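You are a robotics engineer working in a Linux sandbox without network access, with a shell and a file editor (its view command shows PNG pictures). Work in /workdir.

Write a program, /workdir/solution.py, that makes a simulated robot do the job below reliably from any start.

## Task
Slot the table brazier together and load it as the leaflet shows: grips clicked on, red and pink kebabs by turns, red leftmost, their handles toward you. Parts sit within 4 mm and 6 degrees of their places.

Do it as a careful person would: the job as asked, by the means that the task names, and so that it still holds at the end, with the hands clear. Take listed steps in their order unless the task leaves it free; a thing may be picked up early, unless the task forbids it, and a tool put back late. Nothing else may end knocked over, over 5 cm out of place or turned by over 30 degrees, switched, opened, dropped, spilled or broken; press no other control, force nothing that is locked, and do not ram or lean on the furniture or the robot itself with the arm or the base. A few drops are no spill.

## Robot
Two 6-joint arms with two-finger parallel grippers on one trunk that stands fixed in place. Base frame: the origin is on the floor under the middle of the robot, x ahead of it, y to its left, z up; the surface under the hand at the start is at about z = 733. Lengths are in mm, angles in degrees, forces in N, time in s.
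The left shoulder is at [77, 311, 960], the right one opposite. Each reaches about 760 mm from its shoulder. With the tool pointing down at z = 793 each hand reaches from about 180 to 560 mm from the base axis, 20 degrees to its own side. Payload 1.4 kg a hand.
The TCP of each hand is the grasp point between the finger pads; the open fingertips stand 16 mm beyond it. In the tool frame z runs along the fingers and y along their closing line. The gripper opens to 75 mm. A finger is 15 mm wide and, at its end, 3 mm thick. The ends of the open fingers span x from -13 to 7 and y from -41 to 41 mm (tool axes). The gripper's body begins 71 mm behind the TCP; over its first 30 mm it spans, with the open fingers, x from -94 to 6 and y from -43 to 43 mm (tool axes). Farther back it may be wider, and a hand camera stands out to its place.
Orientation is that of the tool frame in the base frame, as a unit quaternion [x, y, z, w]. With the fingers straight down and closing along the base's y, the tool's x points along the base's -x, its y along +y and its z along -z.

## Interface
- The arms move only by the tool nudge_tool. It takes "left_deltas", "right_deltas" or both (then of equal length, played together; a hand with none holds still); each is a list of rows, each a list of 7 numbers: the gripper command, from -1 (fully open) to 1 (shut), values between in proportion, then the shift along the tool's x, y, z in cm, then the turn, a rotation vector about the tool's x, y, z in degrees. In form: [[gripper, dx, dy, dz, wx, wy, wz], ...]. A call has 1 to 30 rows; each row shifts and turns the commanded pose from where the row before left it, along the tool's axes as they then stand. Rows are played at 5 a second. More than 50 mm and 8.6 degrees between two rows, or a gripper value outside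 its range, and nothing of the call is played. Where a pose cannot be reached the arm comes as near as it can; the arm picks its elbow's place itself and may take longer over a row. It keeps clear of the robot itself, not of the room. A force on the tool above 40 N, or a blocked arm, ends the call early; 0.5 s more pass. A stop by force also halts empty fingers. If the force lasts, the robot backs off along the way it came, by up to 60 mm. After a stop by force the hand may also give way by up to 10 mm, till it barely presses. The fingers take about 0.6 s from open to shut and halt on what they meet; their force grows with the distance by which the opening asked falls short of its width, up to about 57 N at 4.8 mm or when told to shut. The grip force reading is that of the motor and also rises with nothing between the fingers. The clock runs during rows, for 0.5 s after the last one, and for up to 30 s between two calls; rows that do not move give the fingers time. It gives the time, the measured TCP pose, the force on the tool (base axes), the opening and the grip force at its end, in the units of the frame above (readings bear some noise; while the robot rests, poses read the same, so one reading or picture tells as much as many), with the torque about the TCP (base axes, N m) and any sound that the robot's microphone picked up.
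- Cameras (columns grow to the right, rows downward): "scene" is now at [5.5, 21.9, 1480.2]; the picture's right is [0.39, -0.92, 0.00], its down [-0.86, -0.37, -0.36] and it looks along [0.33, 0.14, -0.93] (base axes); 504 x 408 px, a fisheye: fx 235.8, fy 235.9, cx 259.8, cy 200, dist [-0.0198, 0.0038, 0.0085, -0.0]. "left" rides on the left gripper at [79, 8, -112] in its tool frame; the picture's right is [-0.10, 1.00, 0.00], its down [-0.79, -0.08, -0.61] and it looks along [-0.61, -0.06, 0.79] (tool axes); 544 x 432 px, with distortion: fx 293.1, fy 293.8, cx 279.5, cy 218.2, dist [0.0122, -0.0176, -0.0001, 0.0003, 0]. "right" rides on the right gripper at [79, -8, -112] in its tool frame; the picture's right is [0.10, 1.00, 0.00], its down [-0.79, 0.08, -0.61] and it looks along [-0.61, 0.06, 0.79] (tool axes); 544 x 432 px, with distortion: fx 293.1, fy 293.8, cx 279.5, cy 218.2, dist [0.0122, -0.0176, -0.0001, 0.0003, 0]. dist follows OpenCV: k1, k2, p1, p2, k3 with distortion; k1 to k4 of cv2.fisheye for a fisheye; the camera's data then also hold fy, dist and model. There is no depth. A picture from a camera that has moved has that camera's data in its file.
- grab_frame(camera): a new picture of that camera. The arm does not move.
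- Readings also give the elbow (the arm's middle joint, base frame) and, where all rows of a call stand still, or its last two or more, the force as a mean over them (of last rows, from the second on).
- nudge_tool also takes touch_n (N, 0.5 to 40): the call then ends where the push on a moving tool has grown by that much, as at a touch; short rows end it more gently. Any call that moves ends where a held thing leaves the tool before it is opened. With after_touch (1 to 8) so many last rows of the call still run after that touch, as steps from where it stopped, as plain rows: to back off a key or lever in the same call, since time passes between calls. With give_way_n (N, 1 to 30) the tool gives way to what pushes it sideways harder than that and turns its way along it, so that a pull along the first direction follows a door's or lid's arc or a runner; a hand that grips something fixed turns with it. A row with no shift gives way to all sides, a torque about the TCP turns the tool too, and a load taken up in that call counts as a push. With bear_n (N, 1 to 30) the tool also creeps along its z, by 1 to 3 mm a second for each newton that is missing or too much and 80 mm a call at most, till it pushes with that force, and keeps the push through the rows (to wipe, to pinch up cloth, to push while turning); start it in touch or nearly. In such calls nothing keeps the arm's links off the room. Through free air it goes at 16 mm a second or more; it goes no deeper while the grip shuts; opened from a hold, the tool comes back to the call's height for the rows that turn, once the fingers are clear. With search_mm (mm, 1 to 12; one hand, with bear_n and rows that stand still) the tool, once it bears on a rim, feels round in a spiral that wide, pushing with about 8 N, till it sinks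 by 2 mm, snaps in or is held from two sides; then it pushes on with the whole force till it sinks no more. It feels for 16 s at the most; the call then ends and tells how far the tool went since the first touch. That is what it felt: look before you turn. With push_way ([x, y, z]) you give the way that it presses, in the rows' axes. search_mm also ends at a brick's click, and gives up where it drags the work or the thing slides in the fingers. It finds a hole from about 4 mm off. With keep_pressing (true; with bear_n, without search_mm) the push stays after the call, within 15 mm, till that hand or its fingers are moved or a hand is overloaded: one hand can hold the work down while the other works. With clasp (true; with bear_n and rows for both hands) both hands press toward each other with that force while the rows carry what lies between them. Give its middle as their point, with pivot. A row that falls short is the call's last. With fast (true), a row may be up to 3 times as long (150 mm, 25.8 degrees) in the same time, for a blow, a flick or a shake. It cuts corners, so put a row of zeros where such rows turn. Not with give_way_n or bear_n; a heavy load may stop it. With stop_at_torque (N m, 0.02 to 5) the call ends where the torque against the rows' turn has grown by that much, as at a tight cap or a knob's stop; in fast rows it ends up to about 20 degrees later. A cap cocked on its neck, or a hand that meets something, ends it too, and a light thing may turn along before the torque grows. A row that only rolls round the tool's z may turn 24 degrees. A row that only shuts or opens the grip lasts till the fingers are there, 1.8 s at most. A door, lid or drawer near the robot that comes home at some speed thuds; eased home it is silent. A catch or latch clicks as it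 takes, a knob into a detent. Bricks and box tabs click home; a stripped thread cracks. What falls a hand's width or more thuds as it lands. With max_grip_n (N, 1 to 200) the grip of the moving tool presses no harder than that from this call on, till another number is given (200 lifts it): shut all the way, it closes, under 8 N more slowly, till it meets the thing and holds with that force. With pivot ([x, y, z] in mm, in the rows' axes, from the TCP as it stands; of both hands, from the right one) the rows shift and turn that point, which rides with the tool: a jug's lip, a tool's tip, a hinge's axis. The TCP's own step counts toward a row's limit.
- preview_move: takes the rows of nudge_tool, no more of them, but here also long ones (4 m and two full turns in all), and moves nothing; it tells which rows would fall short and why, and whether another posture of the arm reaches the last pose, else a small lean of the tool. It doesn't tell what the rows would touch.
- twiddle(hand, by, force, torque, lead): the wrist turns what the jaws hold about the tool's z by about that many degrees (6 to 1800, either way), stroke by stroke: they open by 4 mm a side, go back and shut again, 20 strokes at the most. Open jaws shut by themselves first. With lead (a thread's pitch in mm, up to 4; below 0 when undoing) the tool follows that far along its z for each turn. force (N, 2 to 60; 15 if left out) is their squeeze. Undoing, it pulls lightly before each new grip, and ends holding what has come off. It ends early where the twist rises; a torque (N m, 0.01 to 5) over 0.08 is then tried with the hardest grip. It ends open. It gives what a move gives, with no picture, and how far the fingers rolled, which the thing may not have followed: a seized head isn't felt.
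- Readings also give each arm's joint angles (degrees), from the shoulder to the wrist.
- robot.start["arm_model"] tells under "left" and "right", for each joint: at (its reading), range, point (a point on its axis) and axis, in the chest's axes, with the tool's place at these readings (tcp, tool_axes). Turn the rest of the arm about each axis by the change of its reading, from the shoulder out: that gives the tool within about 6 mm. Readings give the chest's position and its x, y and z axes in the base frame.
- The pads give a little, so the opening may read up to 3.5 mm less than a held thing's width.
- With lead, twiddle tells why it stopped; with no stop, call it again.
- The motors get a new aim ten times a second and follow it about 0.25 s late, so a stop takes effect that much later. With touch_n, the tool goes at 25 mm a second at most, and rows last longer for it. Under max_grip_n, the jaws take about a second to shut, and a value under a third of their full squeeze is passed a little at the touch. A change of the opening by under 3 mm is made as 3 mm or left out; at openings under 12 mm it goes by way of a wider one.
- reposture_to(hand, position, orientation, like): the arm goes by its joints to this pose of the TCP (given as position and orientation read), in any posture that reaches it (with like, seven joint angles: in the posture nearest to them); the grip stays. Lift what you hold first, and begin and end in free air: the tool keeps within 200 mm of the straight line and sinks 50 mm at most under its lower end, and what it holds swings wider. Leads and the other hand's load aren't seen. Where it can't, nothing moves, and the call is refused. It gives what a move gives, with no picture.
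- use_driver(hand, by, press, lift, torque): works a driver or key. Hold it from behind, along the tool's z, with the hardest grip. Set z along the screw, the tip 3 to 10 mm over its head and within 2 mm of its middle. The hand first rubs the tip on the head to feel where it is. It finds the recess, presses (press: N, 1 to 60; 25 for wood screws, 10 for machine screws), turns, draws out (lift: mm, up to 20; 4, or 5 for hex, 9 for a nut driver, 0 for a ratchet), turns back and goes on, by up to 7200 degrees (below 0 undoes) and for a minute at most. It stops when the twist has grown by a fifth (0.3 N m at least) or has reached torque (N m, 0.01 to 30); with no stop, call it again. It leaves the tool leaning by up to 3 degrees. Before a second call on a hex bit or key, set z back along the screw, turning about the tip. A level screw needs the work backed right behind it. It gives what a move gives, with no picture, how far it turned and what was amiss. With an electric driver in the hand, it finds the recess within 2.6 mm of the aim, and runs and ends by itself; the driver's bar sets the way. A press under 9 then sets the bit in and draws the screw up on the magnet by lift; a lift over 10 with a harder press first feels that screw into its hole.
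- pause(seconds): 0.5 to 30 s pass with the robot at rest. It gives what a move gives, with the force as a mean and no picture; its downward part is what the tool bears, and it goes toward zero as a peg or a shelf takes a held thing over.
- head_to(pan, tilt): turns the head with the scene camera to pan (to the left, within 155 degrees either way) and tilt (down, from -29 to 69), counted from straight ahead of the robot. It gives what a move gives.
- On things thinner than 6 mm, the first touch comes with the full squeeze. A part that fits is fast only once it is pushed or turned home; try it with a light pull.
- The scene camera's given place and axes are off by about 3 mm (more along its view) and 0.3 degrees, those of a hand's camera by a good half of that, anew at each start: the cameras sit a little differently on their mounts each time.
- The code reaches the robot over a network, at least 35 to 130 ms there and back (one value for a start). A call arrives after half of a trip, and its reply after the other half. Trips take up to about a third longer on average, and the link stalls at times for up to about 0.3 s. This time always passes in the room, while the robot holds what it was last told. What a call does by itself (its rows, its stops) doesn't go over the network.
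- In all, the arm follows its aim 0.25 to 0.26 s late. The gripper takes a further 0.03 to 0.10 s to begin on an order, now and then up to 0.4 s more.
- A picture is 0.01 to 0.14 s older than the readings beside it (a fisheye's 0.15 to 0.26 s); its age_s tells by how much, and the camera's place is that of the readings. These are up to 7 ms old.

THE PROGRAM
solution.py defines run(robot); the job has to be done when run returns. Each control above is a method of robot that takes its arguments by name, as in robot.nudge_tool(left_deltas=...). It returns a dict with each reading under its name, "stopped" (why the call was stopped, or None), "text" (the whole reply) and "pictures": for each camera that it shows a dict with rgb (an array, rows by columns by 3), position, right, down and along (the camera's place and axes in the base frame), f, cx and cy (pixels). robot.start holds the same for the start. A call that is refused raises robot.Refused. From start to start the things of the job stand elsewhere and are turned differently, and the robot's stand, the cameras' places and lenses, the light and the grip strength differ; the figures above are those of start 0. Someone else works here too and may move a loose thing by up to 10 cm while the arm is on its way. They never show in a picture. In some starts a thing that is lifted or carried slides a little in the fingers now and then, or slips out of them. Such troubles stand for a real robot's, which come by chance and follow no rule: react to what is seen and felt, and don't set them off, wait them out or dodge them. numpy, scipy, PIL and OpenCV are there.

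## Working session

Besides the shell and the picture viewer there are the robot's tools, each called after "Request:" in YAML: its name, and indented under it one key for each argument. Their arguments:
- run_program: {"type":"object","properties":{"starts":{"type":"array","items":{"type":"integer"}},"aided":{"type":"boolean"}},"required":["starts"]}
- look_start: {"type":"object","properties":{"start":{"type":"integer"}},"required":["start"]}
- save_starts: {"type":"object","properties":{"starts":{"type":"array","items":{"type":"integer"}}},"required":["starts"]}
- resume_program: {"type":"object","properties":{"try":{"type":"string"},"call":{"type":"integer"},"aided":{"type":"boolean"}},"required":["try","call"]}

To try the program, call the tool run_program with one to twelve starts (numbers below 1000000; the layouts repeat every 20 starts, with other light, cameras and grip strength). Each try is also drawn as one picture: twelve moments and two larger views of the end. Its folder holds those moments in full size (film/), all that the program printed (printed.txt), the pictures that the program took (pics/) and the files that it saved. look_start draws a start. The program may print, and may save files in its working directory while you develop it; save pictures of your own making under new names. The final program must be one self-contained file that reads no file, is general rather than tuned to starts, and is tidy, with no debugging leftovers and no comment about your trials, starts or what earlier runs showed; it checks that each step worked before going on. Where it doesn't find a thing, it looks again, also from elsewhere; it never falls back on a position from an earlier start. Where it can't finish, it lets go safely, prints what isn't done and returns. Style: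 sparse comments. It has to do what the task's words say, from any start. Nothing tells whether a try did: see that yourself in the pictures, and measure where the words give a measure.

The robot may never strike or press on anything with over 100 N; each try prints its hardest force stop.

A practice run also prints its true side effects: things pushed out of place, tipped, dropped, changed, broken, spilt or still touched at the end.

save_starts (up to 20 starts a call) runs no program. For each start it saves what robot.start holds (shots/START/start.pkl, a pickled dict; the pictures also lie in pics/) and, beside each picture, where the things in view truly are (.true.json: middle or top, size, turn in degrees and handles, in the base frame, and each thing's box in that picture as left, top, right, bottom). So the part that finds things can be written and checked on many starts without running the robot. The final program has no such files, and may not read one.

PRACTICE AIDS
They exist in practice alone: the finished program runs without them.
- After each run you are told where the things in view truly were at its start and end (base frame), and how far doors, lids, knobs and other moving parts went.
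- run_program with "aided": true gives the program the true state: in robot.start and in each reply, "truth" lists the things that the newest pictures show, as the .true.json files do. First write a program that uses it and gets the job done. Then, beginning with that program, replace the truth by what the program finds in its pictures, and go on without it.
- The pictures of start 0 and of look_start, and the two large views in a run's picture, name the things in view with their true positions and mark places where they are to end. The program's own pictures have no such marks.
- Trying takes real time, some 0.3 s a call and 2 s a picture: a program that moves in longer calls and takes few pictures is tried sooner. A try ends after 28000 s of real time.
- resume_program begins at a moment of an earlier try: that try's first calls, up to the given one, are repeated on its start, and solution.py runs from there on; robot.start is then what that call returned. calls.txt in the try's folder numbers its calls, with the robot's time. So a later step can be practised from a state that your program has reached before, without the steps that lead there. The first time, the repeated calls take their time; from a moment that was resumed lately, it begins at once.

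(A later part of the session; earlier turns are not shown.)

```bash
cd /workdir; wc -l src/*.py; cat src/h_grasps.py
```

```text
   160 src/a_geometry.py
   248 src/b_shapes.py
   175 src/c_belief.py
   252 src/d_vision.py
   292 src/e_search.py
   287 src/f_motion.py
   226 src/g_looking.py
   182 src/h_grasps.py
   240 src/i_handling.py
   449 src/j_job.py
  2511 total
from g_looking import *  # DEV


# ---------------------------------------------------------------- grasps

X_AXIS, Y_AXIS = np.eye(3)[:2]
GRASP = np.dtype([("pose", float, (4, 4)), ("held", float, (4, 4)), ("style", "U5")] + [
    (field, float) for field in ("cost", "give", "run", "push", "lift", "width", "opening", "force")])
TIP_GAP = 1.5


def span(limit, step):
    return np.arange(-limit, limit + 1, step)


def grasp(pose, held, style, cost, width, opening, give=0.0, run=12.0, push=0.0, lift=40.0, force=200):
    """The tool comes along its z for `run`, to `pose` on the thing and `push` beyond; once lifted, it is at `held`."""
    return tuple(map(locals().get, GRASP.names))


def pinches(points, closing, leans, bite, width, opening, cost=0.0, style="flat", at=np.eye(4), **more):
    """Tool poses on a thing. The fingertips reach `bite` past a point, or up to `give` less where the table is in
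    the way, and lean from the thing's upright about the closing line."""
    rows = []
    for (k, point), y, lean in itertools.product(enumerate(points), (closing, -closing), leans):
        T = at @ frame(np.cross(UP, y), y, -UP, point) @ turn("y", lean) @ shift(z=bite - 16)
        rows.append(grasp(T, T, style, cost + 0.5 * (k > 0), width, opening, **more))
    return rows


def ledge_pinches():
    """Pinches on the ledge of a fallen end plate. Taken askew, the plate turns square to the pads as it lifts."""
    rows = []
    for face, sign, skew, lean in itertools.product((1, -1), (1, -1), span(35, 5), span(45, 15)):
        y, z = sign * UP, -face * Y_AXIS
        square = frame(np.cross(y, z), y, z, (0, face * 9.5, LEDGE - 2))
        T = square @ turn("x", skew) @ turn("y", lean)
        width = 4 * np.cos(skew * DEG) + 12.5 * abs(np.sin(skew * DEG))
        opening = 2 * round(max(width + 9, 19) / 2)
        tips = np.array(list(itertools.product((-5.5, 6.5), (-opening / 2 - 3, opening / 2 + 3), (16,))))
        depth = ((face * carry(T, tips)[:, 1]).min() - 2) / -(face * T[1, 2])
        push = (opening - width) / 2 * abs(np.tan(skew * DEG)) + 2
        held = square @ turn("y", lean) @ shift(z=-10 - abs(skew) / 10)
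        cost = 2 + (skew / 18) ** 2 + (lean / 40) ** 2
        rows.append(grasp(T @ shift(z=depth), held, "skew", cost, 4, opening, push=push, lift=75))
    return rows


RIMS = [shift(x, 0, z) @ turn("y", angle) for x, z, angle in (
    (0, 0, 180), (60, 0, 180), (-60, 0, 180), (90, 15, 90), (-90, 15, -90), (0, TAB_TOP, 0),
    (46, 95, 0), (-46, 95, 0), (79, 95, 0), (-79, 95, 0))]


def rim_pinches():
    """Pinches on the raised rims of a fallen end plate, askew like those on its ledge."""
    rows = []
    for rim, skew in itertools.product(RIMS, (22, 29, 36, -22, -29, -36)):
        for square, *_ in pinches([(0, 0, 0)], Y_AXIS, span(40, 20), 14, 3, 20, at=rim):
            T = square @ shift(z=9) @ turn("x", skew) @ shift(z=-9)
            cost = 2.5 + (skew / 20) ** 2 + abs(rim[0, 3]) / 60
            rows.append(grasp(T, square, "skew", cost, 3, 20, run=28, lift=110))
    return rows


GRASPS = dict(
    base=pinches([(x, y, 14) for x in (0, 60, -60) for y in (101, -101)], Y_AXIS, span(20, 10), 3, 3, 22)
    + pinches([(x, 0, 14) for x in (148.5, -148.5)], X_AXIS, span(20, 10), 3, 3, 22),
    end_plate=pinches([(0, 0, 96), (35, 0, 80), (-35, 0, 80)], Y_AXIS, span(50, 10), 8, 3, 24)
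    + pinches([(0, 0, 110)], X_AXIS, span(40, 10), 8, 30, 46, 1.5, "edge")
    + [row for rim in RIMS[:3] for row in pinches([(0, 0, 0)], Y_AXIS, span(40, 20), 24, 3, 24, 1, at=rim)]
    + ledge_pinches() + rim_pinches(),
    side_plate=pinches([(0, 0, 55), (38, 0, 55), (-38, 0, 55)], Y_AXIS, span(54, 9), 10, 3, 22),
    grate=pinches([(0, 0, 19)], X_AXIS, span(32, 8), 11, 5.5, 28),
    briquette=[row for opening, cost in ((60, 0), (48, 0.8)) for row in pinches(
        [(0, 0, 0), (22, 0, 0), (-22, 0, 0)], Y_AXIS, span(60, 10), 11, 36, opening, cost, "edge", give=7, force=20)]
    + [row for roll, width in ((0, 36), (30, 31), (-30, 31)) for row in pinches(
        [(x, 0, 0) for x in (0, 15, -15, 30, -30)], Y_AXIS, span(40, 20), 1, width, width + 10, 3, "edge",
        turn("x", roll), force=20)],
    grip=pinches([(0, 0, 16)], Y_AXIS, span(40, 10), 11, 13, 30, give=4)
    + [row for at in turn("x", [90, -90]) for row in
       pinches([(0, 0, 0)], X_AXIS, span(30, 10), 6, 60, 75, 0, "ends", shift(z=10) @ at, give=5)
       + pinches([(0, 0, 0)], Y_AXIS, span(15, 15), 6, 26, 42, 0, "width", shift(z=13) @ at, give=5)],
    red_kebab=pinches([(-112, 0, 0), (-125, 0, 0)], Y_AXIS, span(48, 8), 11, 15, 32, give=4, force=22),
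    # Mince dents under any grip that could hold the skewer level by its handle.
    pink_kebab=[row for roll in (0, 10, -10) for row in pinches(
        [(-20, 0, 0), (-41, 0, 0)], Y_AXIS, span(48, 8), 11, 23, 32, abs(roll) / 10, "edge", turn("x", roll),
        give=6, force=4)])


@functools.lru_cache
def sound_grasps(kind):
    def sound(g):
        hand, own = hand_shape("left", g.opening), carry(inv(g.pose @ shift(z=g.push)), SHAPES[kind].skin)
        body = inside(hand, own[own[:, 2] < -67]).min(initial=9)
        return body > 1 and inside(SHAPES[kind], carry(g.pose, hand.skin)).min() > 0.2

    choices = np.array(GRASPS[kind], GRASP).view(np.recarray)
    return choices[list(map(sound, choices))]


def grasps(kind):
    """The grasps in which the open hand keeps clear of the thing itself."""
    return sound_grasps(kind).copy()


def lowest(hand, tools, openings):
    """Height over the table of the open hand's lowest corner."""
    out = np.zeros(len(tools))
    for size in set(openings):
        out[openings == size] = carry(tools[openings == size], hand_shape(hand, size).corners)[..., 2].min(-1)
    return out - TABLE


def grasps_at(hand, kind, T):
    """The grasps on a thing at T that its support leaves room for."""
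    choices = grasps(kind)
    tools = T @ choices.pose
    support = max(carry(T, SHAPES[kind].corners)[:, 2].min() - TABLE - 1.5, 0) * (choices.give > 0)
    back = np.maximum(support + TIP_GAP - lowest(hand, tools, choices.opening), 0) / np.maximum(-tools[:, 2, 2], 1e-3)
    choices.cost[(choices.style == "skew") & (T[2, 2] > 0.9)] = np.inf
    choices.cost += np.where((back <= choices.give) & (tools[:, 2, 2] < -0.3), 0.2 * back, np.inf)
    retreat = shift(z=-np.minimum(back, choices.give))
    choices.pose, choices.held = choices.pose @ retreat, choices.held @ retreat
    return choices


def grounded(shape, T):
    return shift(z=TABLE - carry(T, shape.corners)[..., 2].min(-1)) @ T


def settled(shape, T):
    """The pose that a thing left nearly upright on the table rocks into."""
    return grounded(shape, shift(*T[:3, 3]) @ turn("z", heading(T)) if T[2, 2] > 0.9 else T)


def headroom(belief, name, T, tools):
    """The lift that brings the fingertips clear of the thing's top."""
    return carry(T, belief.shape(name).corners)[:, 2].max() - carry(tools, [(0, 0, 16)])[..., 0, 2] + 15


def tilt(tools):
    return np.arccos(np.clip(-tools[..., 2, 2], -1, 1)) / DEG


def awkwardness(belief, hand, tools, lifted, least=2.5):
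    """Cost of working with the tool in these poses; infinite out of reach."""
    spare = np.minimum(belief.solve(hand, tools)[1], belief.solve(hand, lifted)[1])
    clear = body_room(carry(tools, [(86, 0, -119)]))[..., 0] > 12
    return np.where(clear & (spare > least), (tilt(tools) / 40) ** 2 + 8 / np.maximum(spare, 1), np.inf)


def rate(belief, hand, name, T, choices, rise=0.0, least=2.5):
    """Cost of each grasp while the thing is at T; infinite where it cannot be done."""
    tools = T @ choices.pose
    lifted = shift(z=np.maximum(headroom(belief, name, T, tools), np.maximum(choices.lift, rise))) @ tools
    cost = awkwardness(belief, hand, tools @ shift(z=choices.push), lifted @ shift(z=choices.push), least)
    possible = np.isfinite(cost + choices.cost) & (lowest(hand, tools, choices.opening) > 0)
    cost[~possible] = np.inf
    for size in set(choices.opening[possible]):
        k = np.flatnonzero((choices.opening == size) & possible)
        poses = np.array([tools[k], lifted[k], tools[k] @ shift(z=-choices.run[k])][:2 + (choices.run[k].max() > 12)])
        room = clearance(belief, hand, poses, size, (name, OTHER[hand]), {}, 12, 12).min(0)
        cost[k] += np.where(room > least - 0.5, 0.2 * (12 - room), np.inf)
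    return cost


def burden(belief, name, others):
    """Cost for other things that lie in the way of lifting this one."""
    lifted = carry(shift(z=np.arange(8, 60, 2.5)) @ belief.pose(name), belief.shape(name).skin)
    return min((distance_to(belief, set(others) - {name}, lifted, 5) < 0).sum() / 4, 20)


def taking_costs(giver, hold, local, choices, costs):
    """Adds to the costs of the other hand's grasps for nearness to a hand that holds the thing at `local`."""
    costs = np.array(costs)
    for size in set(choices.opening[np.isfinite(costs)]):
        k = np.flatnonzero((choices.opening == size) & np.isfinite(costs))
        tools = local @ choices.pose[k] @ shift(z=[[0], [-25], [-50]])
        points = carry(tools, hand_shape(OTHER[giver], size).skin)
        apart = np.min([inside(hand_shape(giver, w), points).min((0, 2)) for w in (hold.width, hold.opening)], 0)
        costs[k] += np.where(apart > 7.5, 30 / np.maximum(apart, 1), np.inf)
    return costs
```

```bash
cd /workdir; cat src/j_job.py; cat dev/m20.sh
```

```text
from i_handling import *  # DEV


# ---------------------------------------------------------------- job

def stage(kind, spots, rise, entry, play, dip=0, hops=((0, 0),), turns=(0, 180), snap=0, on=None, fall=0):
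    """One picture of the leaflet. The spots are in the frame of the base, whose x points to the robot's left.
    A part comes in from `rise` above its spot, meets its guides at `entry`, is within them `dip` lower and is left
    with some `play`. If it catches, it is lifted and tried a little aside, by each of the `hops`. Where the
    fingertips have no room in the end, it is let go to `fall` the last bit."""
    return SimpleNamespace(**locals())


def notches(xs):
    return [shift(x, 0, FLOOR + SIDE_RISE + NOTCH + 1) @ turn("z", -90) for x in xs]


AROUND = ((0, 0), (0, 1.5), (0, -1.5), (2, 0), (-2, 0))
ACROSS = [(0, y) for y in (0, 0.7, -0.7, 1.4, -1.4, 0, 2.1, -2.1)]
STAGES = [
    stage("end_plate", [shift(x, 0, FLOOR) @ turn("z", 90) for x in (END_X, -END_X)], 55, 20,
          (0.6, 0.5, 0.6, 1, 0.2, 0.3), 10, AROUND),
    stage("side_plate", [shift(0, y, FLOOR + SIDE_RISE) for y in (SIDE_Y, -SIDE_Y)], 88, 65,
          (0.7, 0.7, 0.6, 1, 0.2, 0.3), 10, AROUND),
    stage("grate", [shift(0, 0, FLOOR + LEDGE)], 100, 70, (9, 9, 0.6, 0.2, 0.2, 9), 10),
    stage("briquette", [shift(x, 0, FLOOR + LEDGE + 18.8) for x in (68, -68)], 90, 12, (9, 9, 0.7, 2, 0.5, 9),
          fall=6),
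    stage("grip", [shift(x, 0, FLOOR + TAB_TOP - 16) @ turn("z", 90) for x in (END_X, -END_X)], 50, 16,
          (1, 0.5, 1, 1, 1, 1), 5, ACROSS, snap=5, on="end_plate"),
    stage("red_kebab", notches(NOTCHES[::-2]), 45, 8, (9, 1, 0.7, 3, 0.5, 0.7), turns=(0,)),
    stage("pink_kebab", notches(NOTCHES[-2::-2]), 45, 8, (9, 1, 0.7, 3, 0.5, 0.7), turns=(0,))]
PASSING, GIVE_UP = 6.0, 7
SMALL = ("briquette", "grip")
MOVABLE = SMALL + ("grate",)
TROUBLES = (Setback, ArithmeticError, LookupError, ValueError)


def by_air(kind, g):
    """Whether a thing held in this grasp goes straight to the other hand, rather than by way of the table."""
    return "plate" in kind or g.style == "ends"


def reach_cost(belief, bases):
    """How awkward the hardest seats are for each pose of the base, by grasps in which their parts can come."""
    bases, total = bases @ turn("z", 180 * (heading(bases) < 0)), 0
    for stage, spot in ((STAGES[1], 1), (STAGES[2], 0), (STAGES[5], 0), (STAGES[6], 0)):
        choices, names, best = grasps(stage.kind), belief.named(stage.kind), 8
        choices = choices[choices.cost == 0]
        for hand, angle in itertools.product(HANDS, stage.turns):
            picks = np.min([rate(belief, hand, name, belief.pose(name), choices, least=4) for name in names]
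                           + [np.full(len(choices), 1 if stage.kind == "side_plate" or not names else np.inf)], 0)
            tools = (bases @ stage.spots[spot] @ turn("z", angle))[:, None] @ choices.pose[np.isfinite(picks)]
            costs = awkwardness(belief, hand, tools, shift(z=stage.rise) @ tools, 4) + (hand == "right") * (spot == 1)
            best = np.minimum(best, costs.min(1, initial=8))
        total = total + best ** 3
    return np.cbrt(total)


def floor_room(belief, names, points):
    """Distance of points on the table from the footprints of the named things."""
    free = np.ones((800, 500), np.uint8)
    for name in names:
        for corners, _ in belief.shape(name).solids:
            pixels = carry(belief.pose(name), corners)[:, :2] / 2 + (0, 400)
            cv2.fillConvexPoly(free, cv2.convexHull(pixels.round().astype(np.int32)), 0)
    signed = cv2.distanceTransform(free, cv2.DIST_L2, 5) - cv2.distanceTransform(1 - free, cv2.DIST_L2, 5)
    return 2 * sample(signed, points[..., :2] / 2 + (0, 400))


def rim_room(belief, names, bases):
    """Room between the named things and the rim of the base, for each of its poses."""
    ring = np.array(rounded(150, 102.5, 10))
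    rim = np.vstack([np.linspace(a, b, int(norm(a - b) / 14) + 1, False) for a, b in zip(ring, np.roll(ring, 1, 0))])
    return floor_room(belief, names, carry(bases, np.c_[rim, np.zeros(len(rim))])).min(1)


def plan_slide(belief, leeway):
    """Poses that slide the base past its neighbours till it lies across, with all its seats in reach.
    Parts that are easily moved may be in the way, at a price."""
    start, loose = belief.pose("base"), belief.named(*MOVABLE)
    askew = abs(wrap(heading(start) - 90, 180))
    if askew < 15.5 and reach_cost(belief, start[None])[0] < 2.8 + leeway:
        return []
    axes = span(120, 8), span(128, 8), span(110 if askew > 40 else 20 + 5 * round(askew / 5), 5)
    dx, dy, angle = grid(*axes)
    poses = shift(dx, dy) @ start @ turn("z", angle)
    room = rim_room(belief, set(belief.things) - {"base", *loose}, poses)
    crowding = np.minimum(np.exp((14 - room) / 5), 1e4)
    spacing = np.array([rim_room(belief, [name], poses) for name in loose]).reshape(-1, len(poses))
    large = np.array([name == "grate" for name in loose])
    hindrance = crowding + (5 + 5 * large) @ ramp(spacing, 18, 8)
    index = np.arange(len(poses)).reshape([len(axis) for axis in axes])
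    edges = []
    for step in list(itertools.product((-1, 0, 1), repeat=3))[14:]:
        a, b = (index[tuple(slice(max(s * k, 0), n + min(s * k, 0)) for k, n in zip(step, index.shape))].ravel()
                for s in (1, -1))
        edges.append((norm(np.array(step) * (8, 8, 12)) * (1 + (hindrance[a] + hindrance[b]) / 4), a, b))
    weight, a, b = np.concatenate(edges, 1)
    graph = coo_matrix((weight, (a.astype(int), b.astype(int))), (len(poses),) * 2)
    cost, before = dijkstra(graph, False, len(poses) // 2, return_predecessors=True)
    askew = np.abs(wrap(heading(poses) - 90, 180))
    cost += np.where(askew < 14, 60 * crowding + (120 + 200 * large) @ ramp(spacing + 12 * large[:, None], 32, 20) + 2 * askew, np.inf)
    cost += 5 * np.maximum(np.abs(poses[:, 0, 3] - 485) - 20, 0)
    goals = np.r_[np.argsort(cost)[:400], np.argsort(cost + 1e4 * (poses[:, 0, 3] > 495))[:400]]
    route = [goals[np.argmin(cost[goals] + 20 * np.maximum(reach_cost(belief, poses[goals]), 2) ** 3)]]
    while before[route[-1]] >= 0:
        route.append(before[route[-1]])
    note("slide", poses[route[0]][:2, 3], heading(poses[route[0]]), room[route[::-1]].round(), reach_cost(belief, poses[route[:1]]))  # DEV
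    return list(poses[route[-2::-1]])


def blockers(belief, route):
    """The parts that the base would brush on its route, or hem in at the end."""
    rooms = {name: rim_room(belief, [name], np.array(route)) for name in belief.named(*MOVABLE) * bool(route)}
    return [name for name, room in rooms.items() if room.min() < 8 or room[-1] < 20 * (name != "grate")]


class Job(Handler):
    """Works through the leaflet."""

    def __init__(self, robot):
        super().__init__(robot)
        self.setbacks, self.slides, self.route = 0, 0, []

    def slide_base(self, route):
        """Pinches the rim of the base and slides it along the first part of the route."""
        B, choices, route = self.belief, grasps("base"), route[:9]
        costs = np.array([[rate(B, hand, "base", T, choices) for T in [B.pose("base")] + route]
                          for hand in HANDS]).max(1) + choices.cost
        move = to_vector(inv(B.pose("base")) @ route[-1])
        push = unit(np.r_[move[:2], 130 * move[5] * DEG])
        costs += np.abs(130 * push[2] - choices.pose[:, 0, 3] * push[1] + choices.pose[:, 1, 3] * push[0]) / 50
        if not np.isfinite(costs.min()):
            if len(route) == 1:
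                raise Setback("no hold on the base")
            return self.slide_base(route[:len(route) // 2])
        k, best = np.unravel_index(costs.argmin(), costs.shape)
        hand, g = HANDS[k], choices[best]
        self.seize(hand, "base", g)
        local = inv(B.pose("base")) @ B.pose(hand)
        try:
            for T in route:
                if self.glide(hand, T @ local, 45):
                    raise Setback("the base is stuck")
            self.settle(hand, T @ local, 1.5, 5)
            note("slid", to_vector(inv(T) @ B.pose("base")), self.trim[hand])  # DEV
        finally:
            self.let_go(hand, "base")
            T = B.pose("base")
            B.put("base", "base", shift(*T[:2, 3], TABLE) @ turn("z", heading(T)), [5, 5, 0.4, 0.1, 0.1, 2.5])
        self.glide(hand, shift(z=60) @ B.pose(hand))
        self.confirm("base", hand, "scene")

    def places(self, stage):
        """The ways in which a part may sit in the first free spot of a stage."""
        facing = turn("z", 0 if heading(self.belief.pose("base")) > 0 else 180)
        taken = {place.spot: name for name, place in self.placed.items()}
        for k, spot in enumerate(stage.spots):
            if (stage.kind, k) not in taken:
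                on = taken.get((stage.on, k), "base")
                pose = (facing if on == "base" else inv(self.placed[on].pose) @ facing) @ spot
                return [SimpleNamespace(stage=stage, on=on, pose=pose @ turn("z", angle), spot=(stage.kind, k))
                        for angle in stage.turns]
        return []

    def seat_costs(self, hand, name, places, choices, least=2.5):
        B, costs = self.belief, np.full((len(places), len(choices)), np.inf)
        usable = np.isin(choices.style, ("flat", "edge"))
        held = choices[usable]
        held.pose = held.held
        for row, place in zip(costs, places * int(usable.any())):
            T = shift(z=1.5 * place.stage.fall) @ B.pose(place.on) @ place.pose
            row[usable] = rate(B, hand, name, T, held, place.stage.rise, least)
            if len(place.stage.hops) > 1:
                # Pushed by a hand that leans much, a part locks in its guides.
                row[usable] += (tilt(T @ held.pose) / 39) ** 10
        return costs

    def onward_costs(self, name, places):
        """For each hand and grasp: the cost of seating the thing, and of doing so or else passing it on."""
        choices, onward = grasps(KINDS[name]), {}
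        direct = {hand: self.seat_costs(hand, name, places, choices).min(0) for hand in HANDS}
        for hand in HANDS:
            theirs, costs = direct[OTHER[hand]], direct[hand].copy()
            theirs = np.where(theirs <= np.sort(theirs)[5], theirs, np.inf)
            for k in np.flatnonzero((choices.style == "flat") & (costs > 2 * PASSING)):
                g = choices[k]
                taken = taking_costs(hand, g, inv(g.held), choices, theirs) if by_air(KINDS[name], g) else theirs
                costs[k] = min(costs[k], 2 * PASSING + min(taken.min(), theirs.min() + 15))
            onward[hand] = costs + choices.cost
        return direct, onward

    def pick_costs(self, hand, name, T):
        """The grasps on a thing at T, and their costs. After setbacks chance has a say, so that others get tried."""
        choices = grasps_at(hand, self.belief.things[name].kind, T)
        chance = self.rng.uniform(0, 0.7 * self.setbacks, len(choices))
        for pose in [pose for thing, pose in self.missed if thing == name]:
            far, angle = gap(pose, choices.pose)
            chance += 2 * ((far < 10) & (angle < 12))
        return choices, rate(self.belief, hand, name, T, choices) + choices.cost + chance

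    def choose(self, names, places):
        """The hand, thing and grasp that begin the easiest way to one of the places."""
        B, options, kind = self.belief, [], places[0].stage.kind
        direct, onward = self.onward_costs(names[0], places)
        for name, hand in itertools.product(names, HANDS):
            choices, first = self.pick_costs(hand, name, B.pose(name))
            first += burden(B, name, names)
            options += [(cost + seat, True, hand, name, g) for cost, seat, g in zip(first, direct[hand], choices)]
            options += [(cost + PASSING * (1 if by_air(kind, g) else 4), not by_air(kind, g), hand, name, g)
                        for cost, g in zip(first, choices)]
        best, choice = np.inf, None
        for cost, final, hand, name, g in sorted(options, key=lambda option: option[0]):
            if not final and cost + onward[OTHER[hand]].min() < best:
                cost += taking_costs(hand, g, inv(g.held), grasps(kind), onward[OTHER[hand]]).min()
            elif not final:
                continue
            if cost < best:
                best, choice = cost, (hand, name, g)
        if choice is None:
            raise Setback(f"no way to take a {kind} to its place")
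        note("choose", choice[:2], choice[2].style, to_vector(choice[2].pose), round(best, 1))  # DEV
        return choice

    def actual_grasp(self, hand, name):
        grasp = np.array([self.grasp[hand]], GRASP).view(np.recarray)
        grasp.held[0] = inv(self.belief.relative(name, hand)[0])
        return grasp

    def free_spots(self, hand, name, worth=lambda poses: 0):
        """Poses on free parts of the table in which the hand can leave the thing, the best first."""
        B, shape, g = self.belief, self.belief.shape(name), self.actual_grasp(hand, name)[0]
        rest = np.eye(4) if g.style == "flat" else self.origin[name]
        rest = shift(*-carry(rest, [shape.middle])[0]) @ rest
        low, high = B.fence + (230, -250)
        x, y, angle = self.rng.uniform((B.front, low, 0), (560, high, 360), (20000, 3)).T
        poses = grounded(shape, shift(x, y) @ turn("z", angle) @ rest)
        points = carry(poses, shape.skin[::len(shape.skin) // 60 + 1])
        room = floor_room(B, set(B.things) - {name}, points).min(1)
        free = (room > 12) & ((points[..., :2] > (B.front + 12, low)) & (points[..., 1:2] < high)).all((1, 2))
        for T in self.route:
            swept = inside(SHAPES["base"], carry(inv(T), points[free] * (1, 1, 0) + (TABLE + 6) * UP)).min(1)
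            free[free] = swept > (28 if KINDS[name] in SMALL else 14)
        poses, room = poses[free], room[free]
        costs = awkwardness(B, hand, poses @ g.held, shift(z=60) @ poses @ g.held)
        costs += (KINDS[name] in SMALL) * np.maximum(32 - room, 0) / 5
        poses, costs = poses[np.isfinite(costs)][:1200], costs[np.isfinite(costs)][:1200]
        if not len(poses):
            return []
        costs += worth(poses) + np.abs(poses[:, 1, 3]) / 150 + self.rng.uniform(0, 1, len(costs))
        roomy = (T for T in poses[np.argsort(costs)[:250]]
                 if clearance(B, hand, T @ g.held, g.opening, (name, OTHER[hand]), {}, sink=20) > 9)
        return list(itertools.islice(roomy, 30))

    def relay(self, hand, name, places):
        """Sets the thing down where either hand can take it anew and reach its place."""
        B, shape = self.belief, self.belief.shape(name)
        direct, onward = self.onward_costs(name, places)
        for h, (k, g) in itertools.product(HANDS, enumerate(grasps(KINDS[name]))):
            if by_air(KINDS[name], g):
                direct[h][k] = PASSING + taking_costs(h, g, inv(g.held), grasps(KINDS[name]), onward[OTHER[h]]).min()
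            direct[h][k] = min(direct[h][k], 40)

        def worth(poses):
            rests, best = np.array([settled(shape, T) for T in poses]), 99
            for h in HANDS:
                choices = grasps_at(h, KINDS[name], rests[0])
                usable = np.isfinite(choices.cost)
                tools = rests[:, None] @ choices.pose[usable]
                costs = awkwardness(B, h, tools, shift(z=50) @ tools) + (choices.cost + direct[h])[usable]
                best = np.minimum(best, costs.min(1))
            return best

        spots = self.free_spots(hand, name, worth)
        costs = [min((self.pick_costs(h, name, settled(shape, T))[1] + direct[h]).min() for h in HANDS) for T in spots]
        if not np.isfinite(costs).any():
            raise Setback(f"no spot to leave {name} for another grasp")
        note("relay", to_vector(spots[np.argmin(costs)]), np.round(costs[:8], 1), min(costs))  # DEV
        self.lower(hand, name, spots[np.argmin(costs + np.arange(len(costs)) / 20)])

    def carry_on(self, hand, name, due):
        """Seats the held thing or, if this grasp can't or its turn has not come, passes it on."""
        kind = KINDS[name]
        places = self.places(next(stage for stage in STAGES if stage.kind == kind))
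        costs = self.seat_costs(hand, name, places, self.actual_grasp(hand, name), 0)[:, 0]
        note("put", name, hand, places[0].spot, costs.round(1))  # DEV
        if kind == due.kind and costs.min() > 1.5 * PASSING and by_air(kind, self.grasp[hand]):
            meeting = self.meeting(hand, name, grasps(kind), self.onward_costs(name, places)[1][OTHER[hand]])
            if meeting:
                return self.hand_over(hand, name, *meeting)
            self.setbacks += 1
        if kind == due.kind and np.isfinite(costs.min()):
            return self.put(hand, name, places[costs.argmin()])
        if "plate" in kind:
            return self.lower(hand, name, self.origin[name])
        return self.relay(hand, name, places)

    def clear_away(self, name):
        """Picks up a thing that is in the way of the base."""
        if KINDS[name] == "grip" and name not in self.inspected:
            self.inspect(name)
        options = [(cost, hand, g) for hand in HANDS for g, cost in zip(*self.pick_costs(hand, name, self.belief.pose(name)))]
        cost, hand, g = min(options, key=lambda option: option[0])
        if not np.isfinite(cost):
            raise Setback(f"no way to move {name} aside")
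        self.pick(hand, name, g)

    def at_hand(self, kind):
        """The parts of a kind that are still to be placed and whose poses are known well."""
        return [name for name in self.belief.named(kind) if name not in self.placed
                and (kind != "end_plate" or name in self.inspected)]

    def fetch(self, places):
        kind = places[0].stage.kind
        if not self.at_hand(kind):
            for name in set(self.belief.named(kind)) - set(self.placed):
                self.forget(name)
            self.search(kind)
        if not self.at_hand(kind):
            raise Setback(f"no {kind} found")
        for name in sorted(set(self.at_hand(kind)) - self.inspected) * (kind == "grip"):
            self.inspect(name)
        self.pick(*self.choose(self.at_hand(kind), places))

    def reopen(self):
        """Counts the parts that do not sit in their places as not placed."""
        for name, place in list(self.placed.items()):
            misfit = self.misfit(name, place) if name in self.belief.things else np.full(6, 99)
            if norm(misfit[:3]) > 3.2 or norm(misfit[3:]) > 5:
                print(f"{name} does not sit right")
                del self.placed[name]

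    def check(self):
        """Looks the finished brazier over from two sides."""
        B, shots = self.belief, []
        for name in self.placed:
            B.loosen(name, [0.7] * 6, shift(*centre(B, name)))
        points = carry(B.pose("base"), np.c_[rounded(140, 120, 40), [100] * 16])
        for _ in range(2):
            if self.glance(points, shots, (300, 400)):
                for name in B.named("grip", "red_kebab", "pink_kebab"):
                    found = track(B, self.view, name, self.slack(name))
                    note("check", name, round(found.seen), round(found.quality, 2), self.misfit(name, self.placed[name]))  # DEV
                    if found.seen > 15 and found.quality < 0.4:
                        raise Lost(name)
        self.reopen()

    def step(self):
        """Makes the next move. Returns whether the job is done."""
        B = self.belief
        if "base" not in B.things or not self.calibrated:
            self.search(*COUNTS)
            return False
        self.reopen()
        holding = [(hand, name) for hand in HANDS for name in B.held(hand)]
        if not holding:
            self.route = [] if self.placed else plan_slide(B, 1.0 * self.slides)
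        due = next(filter(self.places, STAGES), None)
        if holding:
            self.carry_on(*holding[0], due)
        elif blockers(B, self.route):
            self.clear_away(blockers(B, self.route)[0])
        elif self.route:
            self.slides += 1
            self.slide_base(self.route)
        elif due:
            self.fetch(self.places(due))
        else:
            self.check()
            return not any(map(self.places, STAGES))
        return False

    def back_off(self):
        """Ends all pressing, notes what has slipped away and lifts low hands clear."""
        B = self.belief
        for hand in HANDS:
            if B.pressing[hand]:
                self.bear(hand, 0.0)
            for name in [name for name in B.held(hand) if B.opening[hand] < max(1, self.grasp[hand].width - 8)]:
                print(f"{name} has slipped out of the fingers")
                self.forget(name)
                self.relax(hand)
            if not B.held(hand) and not self.asked[hand]:
                self.jaws(hand, B.opening[hand] + 16)
            if clearance(B, hand, B.pose(hand), ignore=[OTHER[hand]]) < 10:
                rising = shift(z=[50, 35, 20, 0]) @ B.pose(hand)
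                self.glide(hand, rising[np.argmax(B.solve(hand, rising)[1] > 0)], 50)

    def recover(self, setback):
        """Looks at everything anew, and more closely at a thing that was lost from sight."""
        B, name, shots = self.belief, getattr(setback, "name", None), []
        self.back_off()
        self.search()
        if name not in B.things:
            return
        if KINDS[name] == "grip":
            self.inspected.discard(name)
        parent = B.things[name].parent
        if parent in HANDS:
            B.loosen(name, [8, 1, 8, 3, 20, 3], B.pose(parent))
            return self.confirm(name, "scene", parent)
        for _ in range(2):
            if self.glance(carry(B.pose(name), B.shape(name).corners), shots, (250, 350)):
                found = track(B, self.view, name, ([10, 10, 6, 6, 6, 8], shift(*centre(B, name))))
                if shows(found) and found.quality > 0.65:
                    return
        if name != "base" or not self.placed:
            self.forget(name)

    def retire(self):
        """Sets down whatever is still held and takes the hands away."""
        B = self.belief
        for hand in HANDS:
            with contextlib.suppress(*TROUBLES):
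                self.back_off()
            for name in B.held(hand):
                spots = self.free_spots(hand, name)[:3]
                spots.insert(0 if "plate" in name else 3, self.origin[name])
                for T in spots:
                    with contextlib.suppress(*TROUBLES):
                        if B.held(hand):
                            self.lower(hand, name, T)
            with contextlib.suppress(*TROUBLES):
                self.park(hand)

    def work(self):
        setback, furthest = None, 0
        for _ in range(150):
            try:
                if setback:
                    self.recover(setback)
                setback = None
                if self.step():
                    break
            except TROUBLES as trouble:
                note(__import__("traceback").format_exc())  # DEV
                print(f"setback: {trouble}")
                setback, self.setbacks = trouble, self.setbacks + 1
                if self.setbacks > GIVE_UP:
                    break
            if len(self.placed) > furthest:
                furthest, self.setbacks = len(self.placed), 0
        self.retire()
        left = [name for name, kind in KINDS.items() if name not in self.placed and any(s.kind == kind for s in STAGES)]
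        print("not done: " + ", ".join(left) if left else "the brazier is assembled and loaded")


def run(robot):
    Job(robot).work()
(OMP_NUM_THREADS=1 timeout 550 python3 t9.py 0 1 2 3 4 5 6 7 8 9 > /tmp/a.txt 2>&1 &  OMP_NUM_THREADS=1 timeout 550 python3 t9.py 10 11 12 13 14 15 16 17 18 19 > /tmp/b.txt 2>&1; wait); cat /tmp/a.txt /tmp/b.txt | cut -c1-200
```

```bash
cd /workdir; cat src/i_handling.py; cat dev/t9.py; cat dev/mock.py
```

```text
from h_grasps import *  # DEV


# ---------------------------------------------------------------- handling

def shows(found):
    return found.ok and found.seen > 5


class Handler(Finder):
    """Picks things up, passes them from hand to hand and puts them down."""

    def __init__(self, robot):
        super().__init__(robot)
        self.grasp, self.origin, self.placed, self.missed = {}, {}, {}, []

    def confirm(self, name, *cameras):
        """Makes sure by the first camera that shows it well that the thing is where it is believed to be."""
        if not any(shows(self.observe(camera, [name])[name]) for camera in cameras):
            raise Lost(name)

    def close_on(self, hand, name, g):
        B = self.belief
        width = self.jaws(hand, 0, g.force)
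        note("closed", width, to_vector(B.relative(name, hand, g.pose)[0]))  # DEV
        if not max(g.width - 6, 1) < width < g.width + (13 if g.style == "skew" else 4):
            self.jaws(hand, g.opening, g.force)
            return False
        B.attach(name, hand)
        self.grasp[hand] = g
        if g.style == "skew":
            B.put(name, "end_plate", inv(g.held), [0.01] * 6, hand)
            B.loosen(name, [3, 0.5, 2.5, 3, 4, 1], B.pose(hand))
        else:
            B.loosen(name, [0.7, 4, 0.7, 4, 1, 4], B.pose(hand))
            B.constrain(name, hand, np.eye(4), [99, 0.3, 99, 3 if g.style == "edge" else 0.4, 99, 0.6], g.pose)
        return True

    def let_go(self, hand, name, parent=None):
        self.belief.attach(name, parent)
        self.relax(hand)
        self.jaws(hand, self.grasp[hand].opening, self.grasp[hand].force)

    def seize(self, hand, name, g):
        """Looks at the thing from above, goes down and shuts the fingers on it."""
        B = self.belief

        def over(height, depth=-g.run):
            return shift(z=height) @ B.pose(name) @ g.pose @ shift(z=depth)

        high = max(headroom(B, name, B.pose(name), over(0)), 20)
        self.park(OTHER[hand])
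        self.jaws(hand, g.opening)
        for _ in range(3):
            self.go(hand, over(high))
            self.confirm(name, hand)
            if gap(B.pose(hand), over(high))[0] < 8:
                break
        self.settle(hand, over(high), 2)
        self.glide(hand, over(0), 70)
        if gap(B.pose(hand), over(0))[0] < 7:
            self.settle(hand, over(0), 1.5)
            self.glide(hand, over(0, g.push), 40, contact=True)
        note("at grasp", self.lag(hand))  # DEV
        if gap(B.pose(hand), over(0, 0))[0] > 6 + g.push or not self.close_on(hand, name, g):
            self.missed.append((name, g.pose))
            self.glide(hand, over(max((B.pose(hand) - over(0))[2, 3], 0)))
            self.glide(hand, over(high))
            raise Setback(f"missed {name}")

    def pick(self, hand, name, g):
        B = self.belief
        self.seize(hand, name, g)
        T, self.origin[name] = B.pose(hand), B.pose(name)
        if self.glide(hand, shift(z=max(headroom(B, name, B.pose(name), T), g.lift)) @ T, 50):
            raise Setback(f"{name} did not come along")
        self.confirm(name, hand, "scene")
        note("in hand", B.opening[hand], to_vector(B.relative(name, hand, g.held)[0]))  # DEV

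    def meeting(self, giver, name, choices, costs):
        """A pose in the air at which the other hand can take the thing, and its grasp there; or None."""
        B, taker = self.belief, OTHER[giver]
        local = B.relative(name, giver)[0]
        costs = taking_costs(giver, self.grasp[giver], local, choices, costs)
        usable = [k for k in np.argsort(costs)[:24] if np.isfinite(costs[k])]
        joints = self.rng.uniform((-70, 0, 0, -20, -70, -110), (10, 0, 0, 100, 70, 110), (1500, 6))
        tools = forward(giver, joints * (SIDE[giver], 1, 1, 1, 1, 1))
        tools[:, :3, 3] = self.rng.uniform((320, -90, 920), (470, 130, 1030), (len(tools), 3))
        spare = B.solve(giver, tools @ shift(z=-40))[1]
        spare = np.minimum(spare, B.solve(giver, tools)[1])
        tools, spare = tools[spare > 8], spare[spare > 8]
        taking = tools[:, None] @ local @ choices.pose[usable]
        spare = np.minimum(spare[:, None], np.minimum(B.solve(taker, taking)[1], B.solve(taker, taking @ shift(z=-55))[1]))
        cost = np.where(spare > 8, 40 / spare, np.inf) + costs[usable]
        cost += 1.5 * (tools[:, None, 2, 2] + taking[..., 2, 2])
        before = dict(B.joints)
        try:
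            for i, k in zip(*np.unravel_index(np.argsort(cost, None)[:80], cost.shape)):
                g = choices[usable[k]]
                B.joints[giver] = B.solve(giver, tools[i])[0]
                both = np.array([taking[i, k], taking[i, k] @ shift(z=-55)])
                if (np.isfinite(cost[i, k]) and clearance(B, giver, tools[i], ignore=[taker]) > 25
                        and clearance(B, taker, both, g.opening, [name, giver]).min() > 25
                        and clearance(B, taker, both, g.opening, [name]).min() > 6):
                    return tools[i], g
        finally:
            B.joints.update(before)
        return None

    def hand_over(self, giver, name, T, g):
        B, taker = self.belief, OTHER[giver]

        def before(distance):
            return B.pose(name) @ g.pose @ shift(z=-distance)

        self.park(taker)
        self.go(giver, T)
        self.confirm(name, giver, "scene")
        self.jaws(taker, g.opening)
        self.go(taker, before(55))
        self.confirm(name, taker, giver)
        self.glide(taker, before(42), 60, within=2)
        self.observe(taker, [name])
        self.settle(taker, before(42), 2)
        self.glide(taker, before(0), 50, contact=True)
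        note("taking", self.lag(taker))  # DEV
        if not self.close_on(taker, name, g):
            self.glide(taker, B.pose(taker) @ shift(z=-55))
            raise Setback(f"missed {name}")
        self.follow(taker, [B.joints[taker]], contact=True)
        self.relax(giver)
        self.jaws(giver, self.grasp[giver].opening)
        self.glide(giver, B.pose(giver) @ shift(z=-40))
        self.park(giver)
        self.confirm(name, taker, "scene")

    def press(self, hand):
        """Pushes straight down, harder and harder, till a snap has been heard."""
        for force in (6, 12, 18, 24, 29, 33):
            if "snap" in self.heard or self.bear(hand, force):
                break
        if self.belief.pressing[hand]:
            self.bear(hand, 0.0)
        return "snap" in self.heard

    def bear(self, hand, force):
        self.belief.pressing[hand] = force
        note("press", force, to_vector(self.belief.pose(hand)), self.lag(hand), self.reply[hand + "_wrist_force"])  # DEV
        return self.follow(hand, [self.aim[hand]], contact=True)

    def lower(self, hand, name, T):
        """Sets the held thing down at T, outside the brazier."""
        B = self.belief

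        def over(height):
            return shift(z=height) @ T @ inv(B.relative(name, hand)[0])

        self.park(OTHER[hand])
        self.go(hand, over(50))
        self.observe(hand, [name])
        self.glide(hand, over(10), 60, within=2)
        self.glide(hand, over(-1), 40, contact=True)
        if (B.pose(name) - T)[2, 3] > 4:
            raise Setback(f"{name} does not reach the table")
        self.let_go(hand, name)
        enter(B, name, B.things[name].kind, settled(B.shape(name), T), 3)
        self.glide(hand, shift(z=60) @ B.pose(hand))
        self.confirm(name, hand, "scene")

    def misfit(self, name, place):
        return to_vector(inv(place.pose) @ self.belief.relative(name, place.on)[0])

    def compare(self, name, other, cameras):
        """Measures where the held thing is against another, in pictures from several sides."""
        views, fits = [], []
        for camera in cameras:
            fits.append(self.observe(camera, [name, other])[name])
            for view in views * fits[-1].moved:
                fit(self.belief, view, [name])
            views.append(self.view)
        if not any(map(shows, fits)):
            raise Lost(name)

    def put(self, hand, name, place):
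        """Lowers the held thing into its place and lets go."""
        B, helper, stage = self.belief, OTHER[hand], place.stage
        focus, cameras = [name, place.on], [hand]

        def over(height, aside=(0, 0)):
            return shift(z=height) @ B.pose(place.on) @ place.pose @ shift(*aside) @ inv(B.relative(name, hand)[0])

        def dips(aside):
            self.glide(hand, over(stage.entry + 4, aside), 40, within=0.6)
            self.glide(hand, over(stage.entry - stage.dip, aside), 25, contact=True)
            note("dip", aside, self.misfit(name, place), self.lag(hand))  # DEV
            return self.misfit(name, place)[2] < stage.entry - 0.6 * stage.dip

        self.park(helper)
        self.go(hand, over(stage.rise))
        if place.on != "base":
            B.loosen(place.on, [0.2, 0.2, 0.2, 0.7, 0.1, 0.1])
        support = self.observe(hand, focus)[place.on]
        if support.seen > 8 and not support.ok:
            self.confirm("base", "scene")
        self.settle(hand, over(stage.rise), 3)
        B.loosen(name, [1, 0.2, 1, 0.2, 1, 0.2], B.pose(hand))
        mouth = carry(B.pose(place.on) @ place.pose, [(0, 0, stage.entry)])
        if self.aim_camera(helper, mouth, focus, B.relative(name, place.on)[1], (190, 320), 45):
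            cameras.append(helper)
        for _ in range(3):
            self.glide(hand, over(stage.entry + 8), 60, within=2)
            note("blind", self.misfit(name, place))  # DEV
            self.compare(name, place.on, cameras)
            note("mouth", self.misfit(name, place), B.spread(name, place.on))  # DEV
            self.heard = ""
            if not stage.dip:
                self.settle(hand, over(stage.entry + 8))
            elif not any(map(dips, stage.hops)):
                continue
            if place.on != "base":
                # The support rocks in its sockets; the part takes it along to where it stands upright.
                B.put(place.on, KINDS[place.on], self.placed[place.on].pose, [0.5] * 6, "base")
            if stage.play[1] > 2:
                self.glide(hand, over(stage.fall + 8), 50, within=1)
            self.glide(hand, over(stage.fall or -3), 40, contact=True)
            note("down", self.misfit(name, place), self.lag(hand))  # DEV
            down = self.misfit(name, place)[2] < stage.snap + stage.fall + 4.5
            if "snap" in self.heard or down and (not stage.snap or self.press(hand)):
                break
        else:
            self.glide(hand, over(stage.rise))
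            raise Setback(f"{name} does not go in")
        self.let_go(hand, name, "base")
        self.placed[name] = place
        B.loosen(name, [1, 1, 2 + stage.fall, 2, 2, 1])
        B.constrain(name, place.on, place.pose, stage.play)
        rise = max(headroom(B, name, B.pose(name), B.pose(hand)) + 10, stage.rise / 2)
        self.glide(hand, shift(z=rise) @ B.pose(hand), 70)
        self.confirm(name, *cameras[::-1], "scene")
        note("placed", self.misfit(name, place))  # DEV
# whole job on the kinematic mock
from mock import *
import i_handling,j_job
from j_job import *
D=truths(); V='-v' in sys.argv
class Fake(Job):
    def observe(s,c,focus=(),extra=3): s.pics+=1; return {n:SimpleNamespace(ok=True,moved=False,seen=99,quality=1,step=0) for n in focus}
    def close_on(s,hand,name,g):
        s.robot.w[hand]=g.width; s.asked[hand]=g.width; s.grasp[hand]=g; s.belief.put(name,s.belief.things[name].kind,inv(g.held),[.1]*6,hand); s.story+=hand[0].upper(); return True
    def lead(s,hand,j): return j*0
    def aim_camera(s,*a,**k): return False
    view=None
    def check(s): pass
    def press(s,h): return True
    def let_go(s,hand,name,parent=None):
        Job.let_go(s,hand,name,parent)
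        if parent: s.belief.things[name].local=s.belief.relative(s._place.on,'base')[0]@s._place.pose; s.story+=f'{s._place.spot[1]} '
        else: s.story+='_'
    def put(s,hand,name,place): s._place=place; Job.put(s,hand,name,place)
if V: i_handling.note=j_job.note=lambda *a:print('>>',*a) if a[0] in('choose','put','relay','slide') else None
for s in [int(a) for a in sys.argv[1:] if a[0]!='-']:
    R=Fake(Mock(s)); B=R.belief; truth_things(B,D[s]); R.pics=0; R.story=''; t=time.time(); R.calibrated=set(HANDS); R.inspected=set(B.things)
    try:
        for k in HANDS: R.park(k)
        for k in range(70):
            if R.step(): break
        else: R.story+='LOOP'
    except Exception as e:
        R.story+=f' !!{e!r}'
        if V:
            from t12 import why
            P=next(filter(None,map(R.places,STAGES))); k=P[0].stage.kind
            for h in HANDS:
                for n in R.at_hand(k):
                    if not B.things[n].parent: print('pick',n); why(B,h,n,B.pose(n),grasps_at(h,k,B.pose(n)),top=3)
                for p in P: print('seat'); why(B,h,n,B.pose('base')@p.pose,grasps(k),p.stage.rise,4)
    print(s,B.pose('base')[:2,3],round(wrap(heading(B.pose('base'))-90,180)),R.story,f'calls {R.robot.n} pics {R.pics} {time.time()-t:.0f}s',flush=True)
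# kinematic stand-in for the robot: rows are played exactly, pictures are not looked at
from hook import *
import hook,re
def truths():
    D={}
    for l in open('/workdir/truths.txt'):
        if l.startswith('---'): cur=int(l.split()[1]); D[cur]=[]; continue
        m=re.match(r'\s+(.*?) \[(.*?)\] \[(.*?)\] (\S+) (\S+)',l)
        D[cur].append(dict(name=m[1],centre=eval(m[2]),size=eval(m[3]),yaw=float(m[4]),tilt=float(m[5])))
    return D
class Mock:
    Refused=RuntimeError
    def __init__(s,start):
        s.start=pickle.load(open(f'/workdir/shots/{start}/start.pkl','rb')); s.n=0; s.rows=0
        s.T={h:tool_of(s.start,h) for h in HANDS}; s.w={h:75. for h in HANDS}; s.width=lambda h:0
    def reply(s):
        r=dict(stopped=None,text='',clock=s.rows/5)
        for h in HANDS:
            r.update({h+'_position':s.T[h][:3,3].copy(),h+'_orientation':Rotation.from_matrix(s.T[h][:3,:3]).as_quat(),h+'_grip_width':s.w[h],h+'_wrist_force':[0,0,0],h+'_gripper_force':0})
        return r
    def nudge_tool(s,**kw):
        s.n+=1
        for h in HANDS:
            for r in kw.get(h+'_deltas',[]):
                v=np.array(r[1:])*(10,10,10,1,1,1); assert norm(v[:3])<=50 and norm(v[3:])<=8.6,v
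                s.T[h]=s.T[h]@from_vector(v); s.w[h]=max((1-r[0])*37.5,s.width(h)); s.rows+=1
        return s.reply()
    def head_to(s,**kw): s.n+=1; return s.reply()
    def pause(s,**kw): s.n+=1; return s.reply()
```

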